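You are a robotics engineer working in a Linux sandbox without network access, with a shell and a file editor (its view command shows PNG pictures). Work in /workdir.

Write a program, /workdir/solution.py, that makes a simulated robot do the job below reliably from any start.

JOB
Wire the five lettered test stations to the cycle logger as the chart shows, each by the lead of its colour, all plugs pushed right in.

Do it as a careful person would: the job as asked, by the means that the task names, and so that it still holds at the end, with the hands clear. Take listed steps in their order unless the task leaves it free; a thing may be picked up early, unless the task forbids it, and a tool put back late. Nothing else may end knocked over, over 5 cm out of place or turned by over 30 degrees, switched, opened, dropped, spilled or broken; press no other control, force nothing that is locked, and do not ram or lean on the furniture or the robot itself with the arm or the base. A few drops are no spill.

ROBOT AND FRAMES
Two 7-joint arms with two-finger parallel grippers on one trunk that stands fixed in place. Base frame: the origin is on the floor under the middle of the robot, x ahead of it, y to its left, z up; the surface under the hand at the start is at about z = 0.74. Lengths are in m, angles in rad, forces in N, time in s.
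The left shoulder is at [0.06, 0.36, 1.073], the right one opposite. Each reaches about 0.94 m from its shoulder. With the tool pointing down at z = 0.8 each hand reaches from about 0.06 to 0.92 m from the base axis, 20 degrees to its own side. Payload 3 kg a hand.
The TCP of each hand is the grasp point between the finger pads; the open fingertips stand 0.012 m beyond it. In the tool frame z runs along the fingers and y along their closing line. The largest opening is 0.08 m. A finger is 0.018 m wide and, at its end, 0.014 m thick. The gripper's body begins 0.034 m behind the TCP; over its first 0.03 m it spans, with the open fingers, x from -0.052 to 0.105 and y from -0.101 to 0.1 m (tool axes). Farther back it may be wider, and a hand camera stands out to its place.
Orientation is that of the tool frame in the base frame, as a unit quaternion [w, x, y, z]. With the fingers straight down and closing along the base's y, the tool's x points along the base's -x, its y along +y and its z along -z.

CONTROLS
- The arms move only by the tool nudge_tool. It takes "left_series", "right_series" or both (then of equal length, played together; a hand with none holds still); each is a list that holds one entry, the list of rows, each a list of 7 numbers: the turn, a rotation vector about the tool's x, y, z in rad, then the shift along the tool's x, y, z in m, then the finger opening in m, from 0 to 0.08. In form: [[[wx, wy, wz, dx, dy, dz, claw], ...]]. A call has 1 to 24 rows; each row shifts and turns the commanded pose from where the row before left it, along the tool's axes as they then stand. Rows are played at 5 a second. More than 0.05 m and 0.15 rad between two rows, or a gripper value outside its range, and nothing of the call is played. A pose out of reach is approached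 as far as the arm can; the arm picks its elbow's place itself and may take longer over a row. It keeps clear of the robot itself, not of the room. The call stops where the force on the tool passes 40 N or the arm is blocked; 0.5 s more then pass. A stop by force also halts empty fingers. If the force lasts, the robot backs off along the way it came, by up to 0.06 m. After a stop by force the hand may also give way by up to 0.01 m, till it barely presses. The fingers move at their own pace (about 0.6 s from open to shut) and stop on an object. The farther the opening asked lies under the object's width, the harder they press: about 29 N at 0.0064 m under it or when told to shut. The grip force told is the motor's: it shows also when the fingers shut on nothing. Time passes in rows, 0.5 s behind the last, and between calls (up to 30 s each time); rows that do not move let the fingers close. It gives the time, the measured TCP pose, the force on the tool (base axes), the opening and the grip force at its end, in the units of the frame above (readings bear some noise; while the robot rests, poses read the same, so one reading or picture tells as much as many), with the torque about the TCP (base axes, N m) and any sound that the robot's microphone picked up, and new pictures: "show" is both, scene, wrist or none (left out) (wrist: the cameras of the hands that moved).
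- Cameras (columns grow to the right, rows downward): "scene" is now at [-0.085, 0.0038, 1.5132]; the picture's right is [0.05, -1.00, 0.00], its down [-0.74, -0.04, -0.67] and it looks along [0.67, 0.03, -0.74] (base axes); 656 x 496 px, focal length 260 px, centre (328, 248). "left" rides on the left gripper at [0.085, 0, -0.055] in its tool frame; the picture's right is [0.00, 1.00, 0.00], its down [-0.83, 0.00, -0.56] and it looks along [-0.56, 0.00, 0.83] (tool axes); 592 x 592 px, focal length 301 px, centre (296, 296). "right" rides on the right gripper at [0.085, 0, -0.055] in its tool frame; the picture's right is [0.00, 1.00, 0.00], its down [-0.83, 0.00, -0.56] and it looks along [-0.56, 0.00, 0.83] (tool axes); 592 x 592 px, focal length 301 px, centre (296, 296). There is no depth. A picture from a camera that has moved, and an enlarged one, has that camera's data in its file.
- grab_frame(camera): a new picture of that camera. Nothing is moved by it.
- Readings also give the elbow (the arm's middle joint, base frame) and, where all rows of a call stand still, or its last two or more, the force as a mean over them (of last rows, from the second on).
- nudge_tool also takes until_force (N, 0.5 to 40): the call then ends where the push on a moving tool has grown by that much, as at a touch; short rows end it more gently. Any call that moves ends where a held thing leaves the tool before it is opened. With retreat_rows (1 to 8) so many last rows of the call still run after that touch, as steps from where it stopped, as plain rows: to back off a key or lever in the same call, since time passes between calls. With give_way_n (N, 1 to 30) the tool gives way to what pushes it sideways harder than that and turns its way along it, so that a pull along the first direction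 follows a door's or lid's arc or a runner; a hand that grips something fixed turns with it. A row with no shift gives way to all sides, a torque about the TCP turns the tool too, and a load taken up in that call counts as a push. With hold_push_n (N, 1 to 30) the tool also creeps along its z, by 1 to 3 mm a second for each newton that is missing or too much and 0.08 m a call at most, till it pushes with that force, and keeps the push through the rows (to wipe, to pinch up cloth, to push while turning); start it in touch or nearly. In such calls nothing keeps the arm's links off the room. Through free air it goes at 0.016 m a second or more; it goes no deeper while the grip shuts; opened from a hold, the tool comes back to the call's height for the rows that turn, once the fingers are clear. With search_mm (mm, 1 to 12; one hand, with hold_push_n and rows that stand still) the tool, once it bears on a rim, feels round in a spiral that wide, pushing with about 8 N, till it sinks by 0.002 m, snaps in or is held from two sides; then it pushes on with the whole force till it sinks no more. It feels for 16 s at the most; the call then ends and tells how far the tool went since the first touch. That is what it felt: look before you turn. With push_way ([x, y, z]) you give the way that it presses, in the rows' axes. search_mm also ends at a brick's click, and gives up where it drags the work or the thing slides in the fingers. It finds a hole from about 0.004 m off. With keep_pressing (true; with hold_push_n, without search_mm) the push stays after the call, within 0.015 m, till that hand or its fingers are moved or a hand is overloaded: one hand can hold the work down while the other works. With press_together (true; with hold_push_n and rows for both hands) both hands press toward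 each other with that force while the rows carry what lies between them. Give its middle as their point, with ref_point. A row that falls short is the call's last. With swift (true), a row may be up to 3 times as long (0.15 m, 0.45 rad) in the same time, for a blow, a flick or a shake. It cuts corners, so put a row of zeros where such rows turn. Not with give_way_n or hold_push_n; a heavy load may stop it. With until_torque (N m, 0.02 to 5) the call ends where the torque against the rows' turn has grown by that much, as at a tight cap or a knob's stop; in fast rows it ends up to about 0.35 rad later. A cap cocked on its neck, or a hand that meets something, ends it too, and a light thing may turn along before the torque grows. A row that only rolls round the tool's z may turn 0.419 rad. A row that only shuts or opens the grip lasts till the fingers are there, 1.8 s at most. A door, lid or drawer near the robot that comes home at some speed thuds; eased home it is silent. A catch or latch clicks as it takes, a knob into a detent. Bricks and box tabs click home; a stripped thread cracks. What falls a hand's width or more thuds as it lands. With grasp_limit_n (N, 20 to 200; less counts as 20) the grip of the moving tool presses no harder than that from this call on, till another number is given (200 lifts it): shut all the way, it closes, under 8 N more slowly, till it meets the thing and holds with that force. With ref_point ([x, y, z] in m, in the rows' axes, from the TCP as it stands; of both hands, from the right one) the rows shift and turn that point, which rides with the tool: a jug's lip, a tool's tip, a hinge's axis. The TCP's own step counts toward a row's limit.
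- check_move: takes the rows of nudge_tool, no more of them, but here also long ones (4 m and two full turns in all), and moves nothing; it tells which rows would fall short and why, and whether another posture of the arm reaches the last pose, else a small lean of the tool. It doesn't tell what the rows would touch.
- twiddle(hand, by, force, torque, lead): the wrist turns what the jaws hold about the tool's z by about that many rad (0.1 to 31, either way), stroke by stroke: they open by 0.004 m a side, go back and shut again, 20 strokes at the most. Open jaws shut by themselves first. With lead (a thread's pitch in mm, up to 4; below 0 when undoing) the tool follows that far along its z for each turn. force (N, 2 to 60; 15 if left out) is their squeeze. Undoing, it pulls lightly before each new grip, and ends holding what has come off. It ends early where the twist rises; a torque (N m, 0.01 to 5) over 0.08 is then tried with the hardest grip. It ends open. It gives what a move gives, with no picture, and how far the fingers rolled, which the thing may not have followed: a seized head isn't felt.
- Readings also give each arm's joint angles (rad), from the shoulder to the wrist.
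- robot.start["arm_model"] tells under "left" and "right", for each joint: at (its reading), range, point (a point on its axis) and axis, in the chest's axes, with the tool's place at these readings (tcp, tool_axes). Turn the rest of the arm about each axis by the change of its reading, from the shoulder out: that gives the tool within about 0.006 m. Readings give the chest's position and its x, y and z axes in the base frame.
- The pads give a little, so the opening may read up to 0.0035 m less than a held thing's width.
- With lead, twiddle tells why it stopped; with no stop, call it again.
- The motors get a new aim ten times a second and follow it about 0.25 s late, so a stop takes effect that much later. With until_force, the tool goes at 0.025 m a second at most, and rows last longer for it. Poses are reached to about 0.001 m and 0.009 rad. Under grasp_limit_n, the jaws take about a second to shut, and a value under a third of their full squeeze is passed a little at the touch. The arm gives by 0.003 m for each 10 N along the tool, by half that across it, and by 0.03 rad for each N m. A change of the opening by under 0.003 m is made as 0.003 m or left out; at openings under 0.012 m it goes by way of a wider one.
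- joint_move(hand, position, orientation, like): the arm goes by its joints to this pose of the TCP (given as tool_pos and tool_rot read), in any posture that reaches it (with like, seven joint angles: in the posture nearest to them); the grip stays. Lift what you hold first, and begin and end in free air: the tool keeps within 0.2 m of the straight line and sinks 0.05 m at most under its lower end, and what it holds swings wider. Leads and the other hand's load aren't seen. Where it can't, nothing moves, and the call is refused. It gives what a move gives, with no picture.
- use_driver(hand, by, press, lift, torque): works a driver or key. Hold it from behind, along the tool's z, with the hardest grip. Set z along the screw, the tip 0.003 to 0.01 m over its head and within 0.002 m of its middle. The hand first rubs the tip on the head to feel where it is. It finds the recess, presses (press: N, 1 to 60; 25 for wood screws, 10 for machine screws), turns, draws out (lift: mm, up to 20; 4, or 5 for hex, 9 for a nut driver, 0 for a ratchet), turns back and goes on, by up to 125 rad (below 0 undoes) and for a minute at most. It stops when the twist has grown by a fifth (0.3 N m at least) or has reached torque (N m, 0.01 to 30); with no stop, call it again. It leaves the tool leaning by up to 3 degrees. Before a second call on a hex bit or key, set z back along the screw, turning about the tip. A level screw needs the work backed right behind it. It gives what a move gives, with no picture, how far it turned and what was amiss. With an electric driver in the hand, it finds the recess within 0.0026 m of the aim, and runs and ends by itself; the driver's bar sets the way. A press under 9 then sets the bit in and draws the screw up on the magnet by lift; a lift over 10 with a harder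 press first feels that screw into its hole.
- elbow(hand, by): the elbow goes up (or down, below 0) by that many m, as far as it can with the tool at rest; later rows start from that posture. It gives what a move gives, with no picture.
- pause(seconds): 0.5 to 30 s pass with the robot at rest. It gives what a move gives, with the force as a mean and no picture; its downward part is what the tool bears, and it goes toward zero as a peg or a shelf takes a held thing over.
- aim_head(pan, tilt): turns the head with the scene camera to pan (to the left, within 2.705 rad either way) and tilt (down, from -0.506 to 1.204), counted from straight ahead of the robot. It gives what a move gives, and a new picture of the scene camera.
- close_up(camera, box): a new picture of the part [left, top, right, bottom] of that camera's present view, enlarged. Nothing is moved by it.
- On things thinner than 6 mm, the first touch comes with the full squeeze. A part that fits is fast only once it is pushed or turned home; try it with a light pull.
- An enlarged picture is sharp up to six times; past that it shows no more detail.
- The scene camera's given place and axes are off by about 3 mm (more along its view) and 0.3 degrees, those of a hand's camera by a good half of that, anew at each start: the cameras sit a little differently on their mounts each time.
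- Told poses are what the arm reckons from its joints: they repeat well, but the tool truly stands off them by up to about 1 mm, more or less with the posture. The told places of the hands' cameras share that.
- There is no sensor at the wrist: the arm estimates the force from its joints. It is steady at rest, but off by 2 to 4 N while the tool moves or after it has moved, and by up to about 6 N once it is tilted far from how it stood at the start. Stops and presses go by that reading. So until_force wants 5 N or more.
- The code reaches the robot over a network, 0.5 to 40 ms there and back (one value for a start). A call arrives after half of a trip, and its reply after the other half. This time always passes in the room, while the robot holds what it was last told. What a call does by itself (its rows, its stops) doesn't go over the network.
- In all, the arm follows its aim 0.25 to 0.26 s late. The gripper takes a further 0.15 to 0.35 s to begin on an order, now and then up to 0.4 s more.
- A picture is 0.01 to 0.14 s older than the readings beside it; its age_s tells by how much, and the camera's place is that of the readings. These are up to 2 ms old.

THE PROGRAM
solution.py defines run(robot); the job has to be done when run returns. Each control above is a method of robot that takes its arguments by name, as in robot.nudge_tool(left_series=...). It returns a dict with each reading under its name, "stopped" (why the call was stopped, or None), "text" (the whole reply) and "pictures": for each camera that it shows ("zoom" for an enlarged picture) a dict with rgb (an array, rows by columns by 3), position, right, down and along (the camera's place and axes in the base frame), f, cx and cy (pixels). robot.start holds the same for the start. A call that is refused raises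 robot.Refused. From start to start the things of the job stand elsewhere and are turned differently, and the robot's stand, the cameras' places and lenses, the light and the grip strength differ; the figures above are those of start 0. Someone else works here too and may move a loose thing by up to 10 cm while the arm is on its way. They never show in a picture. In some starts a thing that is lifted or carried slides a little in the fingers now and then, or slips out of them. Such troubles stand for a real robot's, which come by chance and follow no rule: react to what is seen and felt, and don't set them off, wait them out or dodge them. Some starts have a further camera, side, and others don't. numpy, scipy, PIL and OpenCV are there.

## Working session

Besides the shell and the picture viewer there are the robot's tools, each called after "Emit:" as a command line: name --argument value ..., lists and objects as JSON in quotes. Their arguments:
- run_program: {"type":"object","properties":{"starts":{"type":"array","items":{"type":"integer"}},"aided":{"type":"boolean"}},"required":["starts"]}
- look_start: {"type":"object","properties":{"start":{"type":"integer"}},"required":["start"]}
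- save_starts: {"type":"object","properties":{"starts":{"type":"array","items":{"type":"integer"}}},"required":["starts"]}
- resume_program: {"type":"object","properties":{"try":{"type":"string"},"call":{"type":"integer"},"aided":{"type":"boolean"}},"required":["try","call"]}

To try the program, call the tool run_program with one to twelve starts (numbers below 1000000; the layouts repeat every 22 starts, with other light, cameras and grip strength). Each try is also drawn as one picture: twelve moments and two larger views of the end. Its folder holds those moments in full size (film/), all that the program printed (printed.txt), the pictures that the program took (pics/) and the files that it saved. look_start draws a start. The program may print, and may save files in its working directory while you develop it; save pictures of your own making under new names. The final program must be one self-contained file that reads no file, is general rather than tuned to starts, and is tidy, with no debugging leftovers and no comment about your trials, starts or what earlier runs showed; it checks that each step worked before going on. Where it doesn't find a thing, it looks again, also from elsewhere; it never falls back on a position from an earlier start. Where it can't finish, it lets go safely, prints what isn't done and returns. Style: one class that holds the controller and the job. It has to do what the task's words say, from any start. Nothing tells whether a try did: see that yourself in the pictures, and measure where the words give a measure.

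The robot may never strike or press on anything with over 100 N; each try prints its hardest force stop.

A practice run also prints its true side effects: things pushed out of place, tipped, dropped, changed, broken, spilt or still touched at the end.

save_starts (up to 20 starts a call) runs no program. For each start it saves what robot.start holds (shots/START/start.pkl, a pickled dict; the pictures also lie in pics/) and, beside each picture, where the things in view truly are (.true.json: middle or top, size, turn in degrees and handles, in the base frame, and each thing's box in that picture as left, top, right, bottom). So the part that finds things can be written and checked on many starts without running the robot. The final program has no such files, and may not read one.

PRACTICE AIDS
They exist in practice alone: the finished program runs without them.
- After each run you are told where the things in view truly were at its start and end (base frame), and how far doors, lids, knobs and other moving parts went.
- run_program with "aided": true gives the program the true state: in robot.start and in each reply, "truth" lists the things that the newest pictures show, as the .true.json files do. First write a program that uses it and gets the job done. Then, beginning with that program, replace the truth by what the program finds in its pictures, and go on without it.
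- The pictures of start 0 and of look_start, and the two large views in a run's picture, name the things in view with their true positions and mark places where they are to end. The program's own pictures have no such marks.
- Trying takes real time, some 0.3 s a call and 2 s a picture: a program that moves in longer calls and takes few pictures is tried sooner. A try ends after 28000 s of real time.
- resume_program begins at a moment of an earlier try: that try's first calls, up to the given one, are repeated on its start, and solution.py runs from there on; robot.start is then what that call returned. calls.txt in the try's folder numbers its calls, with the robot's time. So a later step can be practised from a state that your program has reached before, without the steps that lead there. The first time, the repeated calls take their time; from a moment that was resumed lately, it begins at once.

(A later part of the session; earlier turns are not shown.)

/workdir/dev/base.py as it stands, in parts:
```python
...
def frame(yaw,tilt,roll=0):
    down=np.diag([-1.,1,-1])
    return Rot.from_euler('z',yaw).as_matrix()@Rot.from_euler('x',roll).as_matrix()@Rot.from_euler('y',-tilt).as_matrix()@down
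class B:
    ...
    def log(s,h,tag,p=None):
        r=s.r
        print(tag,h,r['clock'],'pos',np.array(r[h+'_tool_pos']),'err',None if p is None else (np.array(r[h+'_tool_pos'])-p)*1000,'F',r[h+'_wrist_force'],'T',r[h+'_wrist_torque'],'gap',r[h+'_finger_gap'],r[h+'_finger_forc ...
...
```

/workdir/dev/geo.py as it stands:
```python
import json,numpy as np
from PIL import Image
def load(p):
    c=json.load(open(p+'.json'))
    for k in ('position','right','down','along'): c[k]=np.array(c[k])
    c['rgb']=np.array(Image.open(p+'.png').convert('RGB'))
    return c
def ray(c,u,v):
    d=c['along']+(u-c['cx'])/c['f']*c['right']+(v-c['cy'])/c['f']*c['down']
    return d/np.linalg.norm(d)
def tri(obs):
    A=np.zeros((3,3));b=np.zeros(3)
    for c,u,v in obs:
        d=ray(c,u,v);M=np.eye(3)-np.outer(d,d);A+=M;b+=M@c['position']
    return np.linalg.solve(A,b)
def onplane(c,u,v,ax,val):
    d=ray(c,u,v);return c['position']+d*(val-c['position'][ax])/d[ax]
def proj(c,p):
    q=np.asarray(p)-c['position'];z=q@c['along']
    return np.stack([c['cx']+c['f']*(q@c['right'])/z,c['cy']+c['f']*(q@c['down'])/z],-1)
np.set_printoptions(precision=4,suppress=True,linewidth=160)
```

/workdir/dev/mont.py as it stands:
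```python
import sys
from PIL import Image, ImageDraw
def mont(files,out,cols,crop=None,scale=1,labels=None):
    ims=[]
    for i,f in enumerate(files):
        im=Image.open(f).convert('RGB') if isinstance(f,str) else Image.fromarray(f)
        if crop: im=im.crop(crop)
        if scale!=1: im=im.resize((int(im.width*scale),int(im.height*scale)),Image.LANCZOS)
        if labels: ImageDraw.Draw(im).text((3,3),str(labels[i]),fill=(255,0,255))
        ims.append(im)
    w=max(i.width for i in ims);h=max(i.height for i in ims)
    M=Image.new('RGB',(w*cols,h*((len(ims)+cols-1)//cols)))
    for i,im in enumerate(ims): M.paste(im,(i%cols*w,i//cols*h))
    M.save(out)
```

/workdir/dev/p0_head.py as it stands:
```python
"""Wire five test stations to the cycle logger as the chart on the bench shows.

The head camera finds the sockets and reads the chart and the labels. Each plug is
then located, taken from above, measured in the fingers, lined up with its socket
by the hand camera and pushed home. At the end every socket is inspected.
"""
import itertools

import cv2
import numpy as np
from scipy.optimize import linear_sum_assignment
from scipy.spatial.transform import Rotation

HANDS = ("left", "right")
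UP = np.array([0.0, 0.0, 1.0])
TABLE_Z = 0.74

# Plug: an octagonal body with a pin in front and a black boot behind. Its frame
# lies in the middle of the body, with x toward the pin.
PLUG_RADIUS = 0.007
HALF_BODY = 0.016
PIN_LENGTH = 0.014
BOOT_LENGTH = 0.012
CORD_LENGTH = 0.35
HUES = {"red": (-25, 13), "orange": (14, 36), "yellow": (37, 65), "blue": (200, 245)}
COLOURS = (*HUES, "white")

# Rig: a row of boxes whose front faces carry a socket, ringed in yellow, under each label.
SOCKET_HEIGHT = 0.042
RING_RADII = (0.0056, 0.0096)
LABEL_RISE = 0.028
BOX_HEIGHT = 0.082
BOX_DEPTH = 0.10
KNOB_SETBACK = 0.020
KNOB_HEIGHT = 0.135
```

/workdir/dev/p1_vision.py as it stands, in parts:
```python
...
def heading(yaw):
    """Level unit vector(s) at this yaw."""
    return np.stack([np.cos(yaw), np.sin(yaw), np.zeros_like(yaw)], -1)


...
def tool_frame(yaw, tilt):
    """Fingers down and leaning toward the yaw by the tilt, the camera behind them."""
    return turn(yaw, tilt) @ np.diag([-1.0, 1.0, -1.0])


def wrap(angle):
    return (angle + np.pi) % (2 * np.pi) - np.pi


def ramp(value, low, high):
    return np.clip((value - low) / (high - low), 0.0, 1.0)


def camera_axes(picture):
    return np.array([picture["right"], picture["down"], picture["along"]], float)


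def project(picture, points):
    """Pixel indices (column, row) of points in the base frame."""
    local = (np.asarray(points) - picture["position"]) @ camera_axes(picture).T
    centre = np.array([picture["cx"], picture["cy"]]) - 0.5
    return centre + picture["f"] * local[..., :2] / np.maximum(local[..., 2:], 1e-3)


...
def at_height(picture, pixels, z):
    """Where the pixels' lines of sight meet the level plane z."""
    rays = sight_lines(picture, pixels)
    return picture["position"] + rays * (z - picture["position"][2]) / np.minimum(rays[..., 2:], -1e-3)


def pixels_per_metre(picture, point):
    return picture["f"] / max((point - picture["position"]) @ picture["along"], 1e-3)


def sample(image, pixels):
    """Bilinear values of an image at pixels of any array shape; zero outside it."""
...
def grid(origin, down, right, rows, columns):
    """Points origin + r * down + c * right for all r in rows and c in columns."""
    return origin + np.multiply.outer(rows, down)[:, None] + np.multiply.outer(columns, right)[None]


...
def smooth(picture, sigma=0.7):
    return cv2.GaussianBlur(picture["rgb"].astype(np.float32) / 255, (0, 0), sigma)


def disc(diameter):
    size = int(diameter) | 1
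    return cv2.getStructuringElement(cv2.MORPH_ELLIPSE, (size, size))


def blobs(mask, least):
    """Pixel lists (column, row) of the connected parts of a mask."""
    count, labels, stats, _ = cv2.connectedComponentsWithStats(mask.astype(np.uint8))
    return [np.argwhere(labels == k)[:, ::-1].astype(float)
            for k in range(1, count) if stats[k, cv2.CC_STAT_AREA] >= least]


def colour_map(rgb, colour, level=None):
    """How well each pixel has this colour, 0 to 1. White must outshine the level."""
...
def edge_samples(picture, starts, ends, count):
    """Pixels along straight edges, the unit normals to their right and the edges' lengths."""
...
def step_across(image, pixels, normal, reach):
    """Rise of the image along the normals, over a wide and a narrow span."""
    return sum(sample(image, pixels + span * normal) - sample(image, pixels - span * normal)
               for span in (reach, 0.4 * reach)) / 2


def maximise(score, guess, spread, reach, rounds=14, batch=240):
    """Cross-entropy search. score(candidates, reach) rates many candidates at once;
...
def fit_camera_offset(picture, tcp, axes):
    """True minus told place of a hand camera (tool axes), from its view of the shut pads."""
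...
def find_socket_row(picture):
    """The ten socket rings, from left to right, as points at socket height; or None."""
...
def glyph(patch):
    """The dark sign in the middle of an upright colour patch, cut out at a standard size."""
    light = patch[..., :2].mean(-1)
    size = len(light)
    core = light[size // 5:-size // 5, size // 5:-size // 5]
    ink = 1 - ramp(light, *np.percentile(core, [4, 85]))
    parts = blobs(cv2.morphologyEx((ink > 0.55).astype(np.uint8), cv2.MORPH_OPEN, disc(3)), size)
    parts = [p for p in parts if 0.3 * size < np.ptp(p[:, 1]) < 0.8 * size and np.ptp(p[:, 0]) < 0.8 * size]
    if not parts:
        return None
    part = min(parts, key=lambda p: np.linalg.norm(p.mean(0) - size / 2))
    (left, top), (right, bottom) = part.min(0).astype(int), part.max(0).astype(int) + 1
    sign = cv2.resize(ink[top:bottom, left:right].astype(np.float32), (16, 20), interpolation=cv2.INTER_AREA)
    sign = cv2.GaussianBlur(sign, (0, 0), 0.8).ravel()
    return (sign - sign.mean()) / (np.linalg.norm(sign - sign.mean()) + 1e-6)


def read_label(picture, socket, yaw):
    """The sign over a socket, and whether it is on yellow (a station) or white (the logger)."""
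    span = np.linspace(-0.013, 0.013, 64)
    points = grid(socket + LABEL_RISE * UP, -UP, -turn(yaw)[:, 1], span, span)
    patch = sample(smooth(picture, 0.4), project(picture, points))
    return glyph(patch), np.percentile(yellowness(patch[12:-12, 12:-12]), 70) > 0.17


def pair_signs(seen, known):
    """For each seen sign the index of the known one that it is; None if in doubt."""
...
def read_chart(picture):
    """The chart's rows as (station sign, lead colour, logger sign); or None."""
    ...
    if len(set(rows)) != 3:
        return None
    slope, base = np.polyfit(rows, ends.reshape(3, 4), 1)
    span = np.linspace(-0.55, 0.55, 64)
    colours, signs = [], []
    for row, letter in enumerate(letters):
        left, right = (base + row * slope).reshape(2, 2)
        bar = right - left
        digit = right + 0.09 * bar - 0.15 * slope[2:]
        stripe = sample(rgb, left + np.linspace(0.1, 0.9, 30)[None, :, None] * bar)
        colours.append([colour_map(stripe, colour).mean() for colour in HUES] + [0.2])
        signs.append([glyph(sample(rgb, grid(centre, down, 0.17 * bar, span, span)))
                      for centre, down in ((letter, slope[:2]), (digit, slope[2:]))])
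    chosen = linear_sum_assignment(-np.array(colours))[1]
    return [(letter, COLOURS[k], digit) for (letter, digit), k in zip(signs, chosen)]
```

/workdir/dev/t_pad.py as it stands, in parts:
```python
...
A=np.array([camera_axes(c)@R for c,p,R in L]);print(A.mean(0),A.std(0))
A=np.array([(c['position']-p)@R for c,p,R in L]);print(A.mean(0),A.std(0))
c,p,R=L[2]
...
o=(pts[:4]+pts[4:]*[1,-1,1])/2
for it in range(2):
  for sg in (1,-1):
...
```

View /workdir/dev/m1.png

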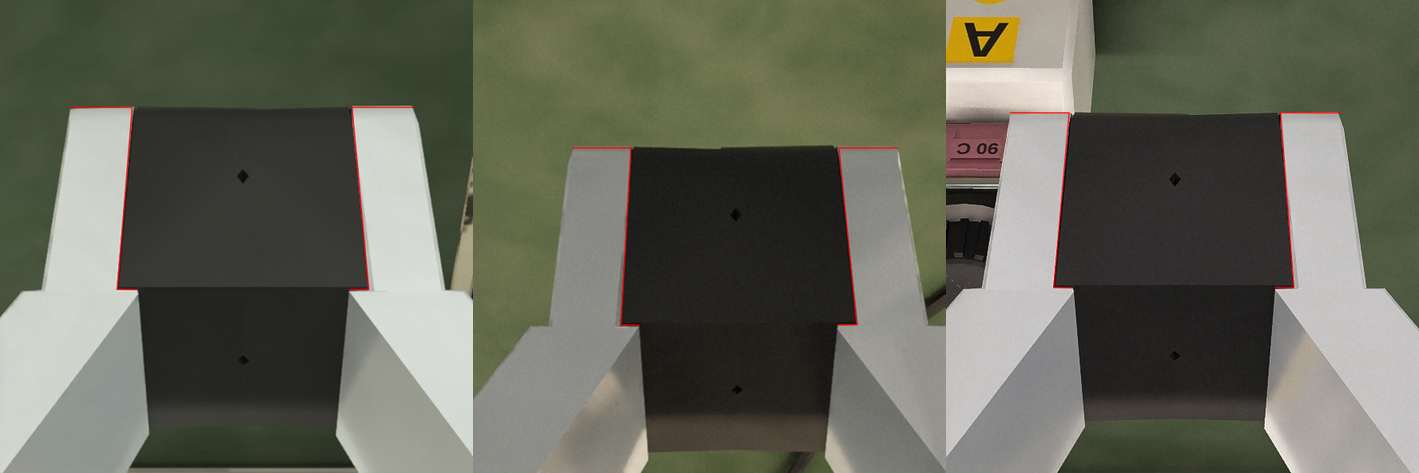

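```bash
cd /workdir/dev; cat > t_pad2.py <<'E'
exec(open('t_pad.py').read().split("for it in range(2)")[0].replace('print(','(lambda *a:0)('))
M=np.array([[0,1,0],[-0.827,0,-0.5622],[-0.5622,0,0.827]])
L=[(c,c['position']-(camera_axes(c).T@M)@[0.085,0,-0.055],camera_axes(c).T@M) for c,p,R in L]
cam=np.array([0.085,0,-0.055])
PAD_OUTLINE=o
from scipy.optimize import minimize
BR=[np.log(smooth(c).mean(-1)+0.05) for c,_,_ in L]
for it in range(3):
    res=[fit_camera_offset(*l) for l in L];off=np.array([r[0] for r in res]);m=off.mean(0)*[1,0,1]
    print(it,off.mean(0),off.std(0),np.mean([r[1] for r in res]))
    d=PAD_OUTLINE-(cam+m); PAD_OUTLINE=cam+d*((0.009-cam[0])/d[:,:1])
    if it==1:
        off=off-m
        def mk(q):
            P=PAD_OUTLINE.copy();P[:,1:]+=q.reshape(4,2)*1e-4;P[0,1]=PAD_OUTLINE[0,1];P[3,1]=PAD_OUTLINE[3,1];return P
        def f(q):
            P=mk(q);mi=np.array([1,-1,1]);S=np.concatenate([P[:-1],P[1:]*mi]);E=np.concatenate([P[1:],P[:-1]*mi]);t=0
            for (c,p,R),o_,b in zip(L,off,BR):
                px,n,_=edge_samples(c,p-R@o_+S@R.T,p-R@o_+E@R.T,12);t+=np.tanh(step_across(b,px,n,2)).mean()
            return -t/len(L)
        r=minimize(f,np.zeros(8),method='Powell',options=dict(maxfev=500,xtol=0.05));print(r.x,r.fun);PAD_OUTLINE=mk(r.x)
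print(PAD_OUTLINE)
E
python3 t_pad2.py
cat > t_rig.py <<'E'
from geo import load,json
import time
exec(open('p0_head.py').read()+open('p1_vision.py').read())
np.set_printoptions(precision=3,suppress=True,linewidth=160)
for s in range(12):
    c=load(f'../runs/009_start{s}/pics/004_zoom');t=time.time()
    S=find_socket_row(c)
    if S is None: print(s,'none');continue
    d=S[0]-S[-1];yaw=np.arctan2(-d[0],d[1])
    lab=[read_label(c,p,yaw) for p in S]
    st=[g for g,y in lab if y];lg=[g for g,y in lab if not y]
    out=[]
    for n in ('004_zoom','007_zoom'):
        ch=read_chart(load(f'../runs/009_start{s}/pics/{n}'))
        out.append(None if ch is None else (pair_signs([r[0] for r in ch],st),''.join(r[1][0] for r in ch),pair_signs([r[2] for r in ch],lg)))
    print(s,S[4,:2],round(np.degrees(yaw),1),(np.linalg.norm(np.diff(S,axis=0),axis=1)*1000).astype(int),''.join('S' if y else 'L' for g,y in lab),out,round(time.time()-t,1))
E
python3 t_rig.py
```

```text
0 [ 0.00543 -0.00027 -0.00241] [0.00176 0.00127 0.00172] 0.54718506
1 [ 0.      -0.00025 -0.     ] [0.00164 0.00119 0.0016 ] 0.54733306
[ 0.       0.26325  0.71584  1.38365 -0.08998 -0.13174  0.      -0.17355] -0.6482519
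2 [-0.00001 -0.00025  0.     ] [0.00161 0.00119 0.0016 ] 0.59097767
[[ 0.009   -0.01313  0.00958]
 [ 0.009   -0.00833  0.00969]
 [ 0.009   -0.00828 -0.00571]
 [ 0.009   -0.00696 -0.00575]]
0 [0.717 0.115] 0.2 [69 75 38 40 40 39 73 70 69] SSLLLLLSSS [(array([0, 1, 2, 3, 4]), 'yrwbo', None), None] 0.2
1 [ 0.722 -0.032] 0.0 [69 74 41 38 40 40 76 69 69] SSLLLLLSSS [(array([0, 1, 2, 3, 4]), 'yrwbo', None), (array([0, 1, 2, 3, 4]), 'yrwbo', None)] 0.3
2 [0.774 0.015] -0.3 [69 74 39 39 39 39 74 70 68] SSLLLLLSSS [None, (array([0, 1, 2, 3, 4]), 'yrwbo', array([1, 3, 0, 2, 4]))] 0.4
3 [0.722 0.055] 0.1 [68 75 40 40 39 39 74 71 70] SSLLLLLSSS [(array([0, 1, 2, 3, 4]), 'yrwbo', array([1, 3, 0, 2, 4])), (array([0, 1, 2, 3, 4]), 'yrwbo', array([1, 3, 0, 2, 4]))] 0.2
4 [0.733 0.166] -0.3 [70 77 39 41 39 40 76 70 70] SSLLLLLSSS [(array([0, 1, 2, 3, 4]), 'yrwbo', array([1, 3, 0, 2, 4])), (array([0, 1, 2, 3, 4]), 'yrwbo', array([1, 3, 0, 2, 4]))] 0.3
5 [0.724 0.066] -0.1 [68 75 40 40 40 40 75 69 70] SSLLLLLSSS [(array([0, 1, 2, 3, 4]), 'yrwbo', array([1, 3, 0, 2, 4])), (array([0, 1, 2, 3, 4]), 'yrwbo', array([1, 3, 0, 2, 4]))] 0.3
6 [0.775 0.067] 0.0 [70 76 39 40 40 41 75 69 70] SSLLLLLSSS [(array([0, 1, 2, 3, 4]), 'yrwbo', None), (array([0, 1, 2, 3, 4]), 'yrwbo', None)] 0.3
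7 [0.731 0.07 ] 0.0 [70 75 39 41 40 40 74 70 71] SSLLLLLSSS [(array([0, 1, 2, 3, 4]), 'yrwbo', array([1, 3, 0, 2, 4])), (array([0, 1, 2, 3, 4]), 'yrwbo', array([1, 3, 0, 2, 4]))] 0.3
8 [0.724 0.019] 0.3 [71 75 39 39 39 40 75 69 70] SSLLLLLSSS [(array([0, 1, 2, 3, 4]), 'yrwbo', None), (array([0, 1, 2, 3, 4]), 'yrwbo', None)] 0.3
9 [0.723 0.061] -0.2 [70 76 39 40 40 40 75 70 69] SSLLLLLSSS [(array([0, 1, 2, 3, 4]), 'yrwbo', None), (array([0, 1, 2, 3, 4]), 'yrwbo', None)] 0.3
10 [0.725 0.109] -0.0 [69 74 39 39 40 38 75 70 68] SSLLLLLSSS [(None, 'yrwbo', array([1, 3, 0, 2, 4])), (None, 'yrwbo', array([1, 3, 0, 2, 4]))] 0.3
11 [0.713 0.063] 0.1 [68 74 39 39 39 39 73 70 69] SSLLLLLSSS [(array([0, 1, 2, 3, 4]), 'yrwbo', array([1, 3, 0, 2, 4])), (array([0, 1, 2, 3, 4]), 'yrwbo', array([1, 3, 0, 2, 4]))] 0.3<string>:60: RuntimeWarning: divide by zero encountered in divide
<string>:60: RuntimeWarning: invalid value encountered in divide
```

```bash
cd /workdir/dev; cat >> p0_head.py <<'E'
# Gripper: outline of one shut pad against its finger, in the tool frame.
PAD_OUTLINE = ((0.009, -0.01313, 0.00958), (0.009, -0.00833, 0.00969),
               (0.009, -0.00828, -0.00571), (0.009, -0.00696, -0.00575))
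E
cat > t_gl.py <<'E'
from geo import load,json
exec(open('p0_head.py').read()+open('p1_vision.py').read())
from mont import mont
g0=glyph;P=[]
def glyph(p):
    g=g0(p);im=(p*255).astype(np.uint8)
    t=np.zeros((64,64,3),np.uint8)
    if g is not None: t[:]=cv2.resize(ramp(g.reshape(20,16),g.min(),g.max())*255,(64,64))[...,None]
    P.append(np.vstack([im,t]));return g
for s in (0,1,6,10):
    c=load(f'../runs/009_start{s}/pics/004_zoom');S=find_socket_row(c)
    [read_label(c,p,0.) for p in S]; read_chart(c)
mont(P,'m1.png',20)
E
python3 t_gl.py 2>/dev/null
```

```text
(no output)
```

View /workdir/dev/m1.png

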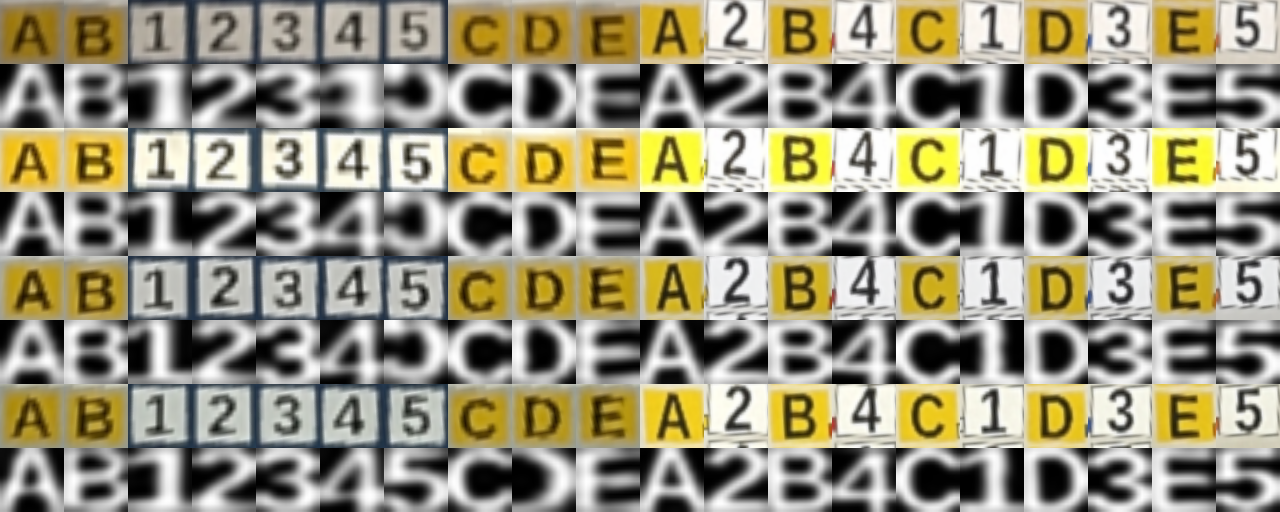

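```bash
cd /workdir/dev; python3 - <<'E'
import re
s=open('p1_vision.py').read()
s=s.replace("parts = blobs(cv2.morphologyEx((ink > 0.55).astype(np.uint8), cv2.MORPH_OPEN, disc(3)), size)","parts = blobs(ink > 0.45, size)")
s=s.replace("- 0.15 * slope[2:]","- 0.25 * slope[2:]")
s=s.replace("return np.clip((value - low) / (high - low), 0.0, 1.0)","return np.clip((value - low) / (high - low + 1e-9), 0.0, 1.0)")
open('p1_vision.py','w').write(s)
E
cat > p2_plugs.py <<'E'


# ---------------------------------------------------------------- plugs

def prism():
    """The plug's body: ends of its edges, the two faces at each, face normals and distances."""
    angles = np.arange(8) * np.pi / 4
    rim = np.stack([np.zeros(8), np.cos(angles - np.pi / 8), np.sin(angles - np.pi / 8)], -1)
    rim *= PLUG_RADIUS / np.cos(np.pi / 8)
    rear, front = rim - [HALF_BODY, 0, 0], rim + [HALF_BODY, 0, 0]
    side = np.arange(8)
    starts = np.concatenate([rear, rear, front])
    ends = np.concatenate([front, np.roll(rear, -1, 0), np.roll(front, -1, 0)])
    faces = np.stack([np.tile(side, 3), np.concatenate([(side - 1) % 8, np.full(8, 8), np.full(8, 9)])], -1)
    normals = np.concatenate([np.stack([np.zeros(8), np.cos(angles), np.sin(angles)], -1), [[-1, 0, 0], [1, 0, 0]]])
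    return starts, ends, faces, normals, np.array([PLUG_RADIUS] * 8 + [HALF_BODY] * 2)


EDGE_STARTS, EDGE_ENDS, EDGE_FACES, FACE_NORMALS, FACE_DISTANCES = prism()


def plug_edges(picture, centres, axes, count):
    """For many poses of a plug: edge pixels, inward normals, lengths, faces in view at each edge."""
    to_base = axes.transpose(0, 2, 1)
    pixels, normal, length = edge_samples(picture, centres[:, None] + EDGE_STARTS @ to_base,
                                          centres[:, None] + EDGE_ENDS @ to_base, count)
    inward = project(picture, centres)[:, None, None] - pixels[:, :, :1]
    normal = normal * np.sign((normal * inward).sum(-1, keepdims=True))
    eye = ((picture["position"] - centres)[:, None] @ axes)[:, 0]
    return pixels, normal, length, (eye @ FACE_NORMALS.T > FACE_DISTANCES)[:, EDGE_FACES].sum(-1)


def outline_match(picture, match, centres, axes, reach):
    """How well the outlines of plugs at these poses fit a colour map, up to 1."""
    pixels, normal, length, faces = plug_edges(picture, centres, axes, 4)
    weight = length * (faces == 1)
    return (step_across(match, pixels, normal, reach).mean(-1) * weight).sum(1) / weight.sum(1)


def box_corners(low, high):
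    return np.array(list(itertools.product(*zip(low, high))))


def paint(mask, picture, corners):
    """Mark the pixels that the convex solid with these corners covers."""
    points = np.concatenate([corners, *(np.linspace(a, b, 9) for a, b in itertools.combinations(corners, 2))])
    points = points[(points - picture["position"]) @ picture["along"] > 0.01]
    if len(points) > 2:
        hull = cv2.convexHull(np.clip(project(picture, points), -3e4, 3e4).astype(np.int32))
        cv2.fillConvexPoly(mask, hull, 1.0)


def lead_maps(picture, hidden):
    """A map for each lead colour, blank where the bench is hidden."""
    rgb = smooth(picture, 0.6)
    value = rgb.max(-1)
    middle = at_height(picture, np.array(value.shape[::-1]) * [0.5, 0.35], TABLE_Z)
    size = int(np.clip(0.04 * pixels_per_metre(picture, middle), 15, 160))
    ground = cv2.morphologyEx(cv2.GaussianBlur(value, (0, 0), 1.5), cv2.MORPH_OPEN, np.ones((size, size), np.uint8))
    level = np.maximum(ground, np.percentile(value, 35)) + 0.05
    return {colour: colour_map(rgb, colour, level) * (1 - hidden) for colour in COLOURS}


def fit_lying_plug(picture, match, seed):
    """Pose of a plug that lies near the seed, with how surely it is one."""
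    def poses(trials):
        centres = np.column_stack([trials[:, :2], np.full(len(trials), seed[2])])
        return centres, Rotation.from_euler("z", trials[:, 2]).as_matrix()

    def score(trials, reach):
        return outline_match(picture, match, *poses(trials), reach)

    scale = pixels_per_metre(picture, seed)
    coarse = np.array([(*(seed + shift * heading(yaw))[:2], yaw) for yaw in np.arange(18) * np.pi / 18
                       for shift in (-0.01, -0.005, 0, 0.005, 0.01)])
    guess = coarse[score(coarse, 0.005 * scale).argmax()]
    best, _ = maximise(score, guess, (0.003, 0.003, 0.15), (0.004 * scale, 0.0006 * scale + 1), 9, 120)
    quality = score(best[None], 0.0015 * scale + 1)[0]
    centre = np.array([*best[:2], seed[2]])
    brightness = smooth(picture, 0.5).max(-1)
    body = np.median(sample(brightness, project(picture, centre + EDGE_STARTS / 3)))
    cues = []
    for yaw in (best[2], best[2] + np.pi):
        back, across = -heading(yaw), heading(yaw + np.pi / 2)
        boot = grid(centre + 0.002 * UP, back, across, np.linspace(0.019, 0.025, 4), [-0.001, 0.001])
        cord = grid(centre, back, across, np.linspace(0.033, 0.043, 6), np.linspace(-0.007, 0.007, 9))
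        dark = 1 - ramp(np.median(sample(brightness, project(picture, boot))) / (body + 0.01), 0.2, 0.65)
        cues.append((dark, sample(match, project(picture, cord)).max(1).mean()))
    flip = int(sum(cues[1]) > sum(cues[0]))
    return {"centre": centre, "yaw": wrap(best[2] + flip * np.pi), "quality": quality,
            "boot": cues[flip][0], "cord": cues[flip][1]}


def find_plugs(picture, match):
    """The plugs that lie on the bench in one colour's map, the surest first."""
    origin, step = np.array([0.38, -0.75, TABLE_Z + PLUG_RADIUS]), 0.001
    points = grid(origin, np.array([step, 0, 0]), np.array([0, step, 0]), np.arange(600), np.arange(1500))
    top_view = sample(match, project(picture, points))
    top_view[np.linalg.norm(points - picture["position"], axis=-1) > 3 * (picture["position"][2] - TABLE_Z)] = 0
    thick = cv2.morphologyEx((top_view > 0.5).astype(np.uint8), cv2.MORPH_OPEN, disc(9))
    plugs = []
    for part in sorted(blobs(thick, 90), key=len, reverse=True)[:14]:
        _, _, stats, middles = cv2.connectedComponentsWithStats(thick[:0]) if False else (0, 0, 0, 0)
        seed = origin + step * np.array([*part.mean(0)[::-1], 0])
        if len(part) < 2600:
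            plugs.append(fit_lying_plug(picture, match, seed))
    kept = []
    for plug in sorted(plugs, key=lambda p: -p["quality"]):
        real = plug["quality"] > 0.45 and plug["boot"] + plug["cord"] > 0.7
        if real and all(np.linalg.norm(plug["centre"] - other["centre"]) > 0.012 for other in kept):
            kept.append(plug)
    return kept


def fit_held_plug(picture, colour, centre, axes):
    """Pose of the plug in the fingers, from a guess; with the share of its edges that were seen."""
    rgb = smooth(picture, 0.9)
    shade = np.log(rgb + 0.06)
    match = colour_map(rgb, colour, 0.12)
    spread = np.array([0.003, 0.0004, 0.002, 0.015, 0.09, 0.02])

    def poses(trials):
        return centre + trials[:, :3] @ axes.T, axes @ Rotation.from_rotvec(trials[:, 3:]).as_matrix()

    def edges(trials, reach):
        pixels, normal, length, faces = plug_edges(picture, *poses(trials), 5)
        weight = np.sqrt(length) * (faces > 0)
        weight[:, :8] *= 0.4
        rise = step_across(shade, pixels, normal, reach).mean(2)
        return np.tanh(np.abs(rise).max(-1) / 0.25), weight / weight.sum(1, keepdims=True)

    def score(trials, reach):
        contrast, weight = edges(trials, reach)
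        value = (contrast * weight).sum(1) - 0.001 * ((trials / spread) ** 2).sum(1)
        return value + 0.5 * outline_match(picture, match, *poses(trials), reach)

    best, _ = maximise(score, np.zeros(6), spread, (0.002 * pixels_per_metre(picture, centre), 2.0), 26, 400)
    contrast, weight = edges(best[None], 2.0)
    centres, frames = poses(best[None])
    return centres[0], frames[0], float(((contrast > 0.15) * weight).sum())
E
sed -i '/if False else/d' p2_plugs.py
cat > t_pl.py <<'E'
from geo import load,json,onplane
import time
exec(open('p0_head.py').read()+open('p1_vision.py').read()+open('p2_plugs.py').read())
np.set_printoptions(precision=3,suppress=True,linewidth=160)
z=load('../runs/004_start0/pics/007_zoom');R=tool_frame(0.017,np.radians(15));p=np.array([0.6357,0.3165,0.7545])
for n,(u,v),dy in [('box',(1186,290),-.02),('box',(1224,278),-.02),('box',(1250,358),-.02),('box',(1219,369),-.02),('body',(1209,185),-.1),('body',(1280,165),-.1),('body',(1283,360),-.1),('body',(1343,325),-.1),('cam',(1450,205),-.012),('cam',(1493,228),-.012),('cam',(1473,277),-.012),('cam',(1425,240),-.012),('wrist',(1242,405),0),('wrist',(1412,360),0)]:
    print(n,(onplane(z,(u-1006)/.85,v/.85,1,p[1]+dy)-p)@R)
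Q=[]
for s in range(12):
    T=[t for t in json.load(open(f'../shots/{s}/pics/000_scene.true.json'))['things'] if 'plug' in t['name']]
    S=find_socket_row(load(f'../runs/009_start{s}/pics/004_zoom'))
    hit=set();bad=[];t0=time.time()
    for n in ('005_zoom','006_zoom','000_left','000_right'):
        c=load(f'../runs/009_start{s}/pics/{n}')
        hid=np.zeros(c['rgb'].shape[:2],np.float32)
        paint(hid,c,box_corners([S[4,0]-0.005,S[-1,1]-0.04,0.74],[1.3,S[0,1]+0.04,0.87]))
        if 'zoom' not in n: hid[365:]=1
        M=lead_maps(c,hid)
        for col in COLOURS:
            for p in find_plugs(c,M[col]):
                d=[np.linalg.norm(p['centre']-t['centre']) if t['name'].startswith(col) else 9 for t in T];k=int(np.argmin(d))
                dy=np.degrees(wrap(p['yaw']-np.radians(T[k]['yaw']+90)))
                if d[k]<0.025 and abs(dy)<12: hit.add(k);Q.append([p['quality'],p['boot'],p['cord'],abs(dy),d[k]*1000])
                else: bad.append((n,col,p['centre'][:2],int(dy),np.array([p['quality'],p['boot'],p['cord']])))
    print(s,len(hit),bad,round(time.time()-t0,1))
print(np.percentile(Q,[0,5,50,95,100],axis=0))
E
python3 t_pl.py
```

```text
box [-0.051 -0.021 -0.043]
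box [-0.029 -0.02  -0.044]
box [-0.03  -0.02  -0.089]
box [-0.046 -0.02  -0.089]
body [-0.017 -0.1   -0.037]
body [ 0.016 -0.1   -0.04 ]
body [-0.013 -0.1   -0.12 ]
body [ 0.013 -0.099 -0.116]
cam [ 0.096 -0.01  -0.046]
cam [ 0.109 -0.01  -0.066]
cam [ 0.087 -0.01  -0.086]
cam [ 0.075 -0.011 -0.059]
wrist [-0.043 -0.    -0.103]
wrist [ 0.043  0.001 -0.11 ]
0 10 [('000_left', 'white', array([0.464, 0.557]), 80, array([0.568, 0.   , 1.   ]))] 3.1
1 10 [('005_zoom', 'white', array([0.87 , 0.737]), -147, array([0.466, 0.   , 0.891])), ('006_zoom', 'white', array([ 0.874, -0.729]), -174, array([0.523, 0.   , 0.856])), ('000_left', 'white', array([0.461, 0.404]), 110, array([0.459, 0.   , 1.   ]))] 2.7
2 10 [('005_zoom', 'yellow', array([0.669, 0.098]), -154, array([0.47 , 0.623, 1.   ])), ('006_zoom', 'white', array([ 0.863, -0.725]), 126, array([0.495, 0.   , 0.962])), ('000_right', 'yellow', array([0.667, 0.108]), -158, array([0.536, 0.428, 1.   ])), ('000_right', 'yellow', array([0.543, 0.125]), 53, array([0.485, 0.   , 0.974]))] 3.4
3 10 [('006_zoom', 'white', array([ 0.455, -0.123]), 83, array([0.51 , 0.498, 1.   ]))] 3.2
4 10 [('005_zoom', 'white', array([0.889, 0.739]), 172, array([0.55 , 0.   , 0.956])), ('006_zoom', 'white', array([ 0.879, -0.742]), 146, array([0.493, 0.   , 0.873])), ('000_left', 'orange', array([ 0.744, -0.216]), -13, array([0.507, 0.863, 1.   ]))] 2.7
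5 10 [('005_zoom', 'white', array([0.867, 0.73 ]), -146, array([0.51, 0.  , 0.98]))] 2.8
6 10 [('005_zoom', 'white', array([0.867, 0.728]), 170, array([0.472, 0.   , 0.89 ]))] 2.7
7 10 [('005_zoom', 'white', array([0.884, 0.752]), -177, array([0.58 , 0.   , 0.774])), ('000_right', 'white', array([0.465, 0.066]), 76, array([0.508, 0.   , 1.   ])), ('000_right', 'white', array([ 0.467, -0.554]), -95, array([0.504, 0.   , 1.   ]))] 2.8
8 10 [('005_zoom', 'white', array([0.446, 0.594]), 90, array([0.496, 0.   , 0.886])), ('005_zoom', 'white', array([0.875, 0.744]), -167, array([0.48 , 0.   , 0.973])), ('006_zoom', 'white', array([ 0.878, -0.732]), 164, array([0.497, 0.   , 0.999])), ('000_right', 'white', array([ 0.466, -0.197]), 88, array([0.498, 0.   , 1.   ])), ('000_right', 'white', array([ 0.466, -0.321]), -91, array([0.468, 0.   , 1.   ]))] 3.1
9 10 [('006_zoom', 'orange', array([ 0.757, -0.296]), -21, array([0.471, 0.548, 1.   ]))] 3.0
10 10 [('006_zoom', 'white', array([ 0.876, -0.744]), -169, array([0.536, 0.906, 0.   ])), ('006_zoom', 'white', array([ 0.462, -0.281]), 103, array([0.528, 0.   , 1.   ])), ('000_left', 'white', array([0.464, 0.552]), 100, array([0.606, 0.   , 1.   ]))] 3.0
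11 10 [('006_zoom', 'white', array([ 0.857, -0.73 ]), 150, array([0.503, 0.   , 1.   ])), ('000_left', 'yellow', array([0.581, 0.206]), 153, array([0.456, 0.485, 1.   ])), ('000_left', 'white', array([ 0.666, -0.213]), -47, array([0.526, 0.765, 0.   ]))] 3.1
[[ 0.469  0.     0.     0.001  0.046]
 [ 0.521  0.661  0.951  0.073  0.752]
 [ 0.79   0.961  1.     0.924  3.342]
 [ 0.918  1.     1.     5.565  9.828]
 [ 0.974  1.     1.     7.921 14.532]]
```

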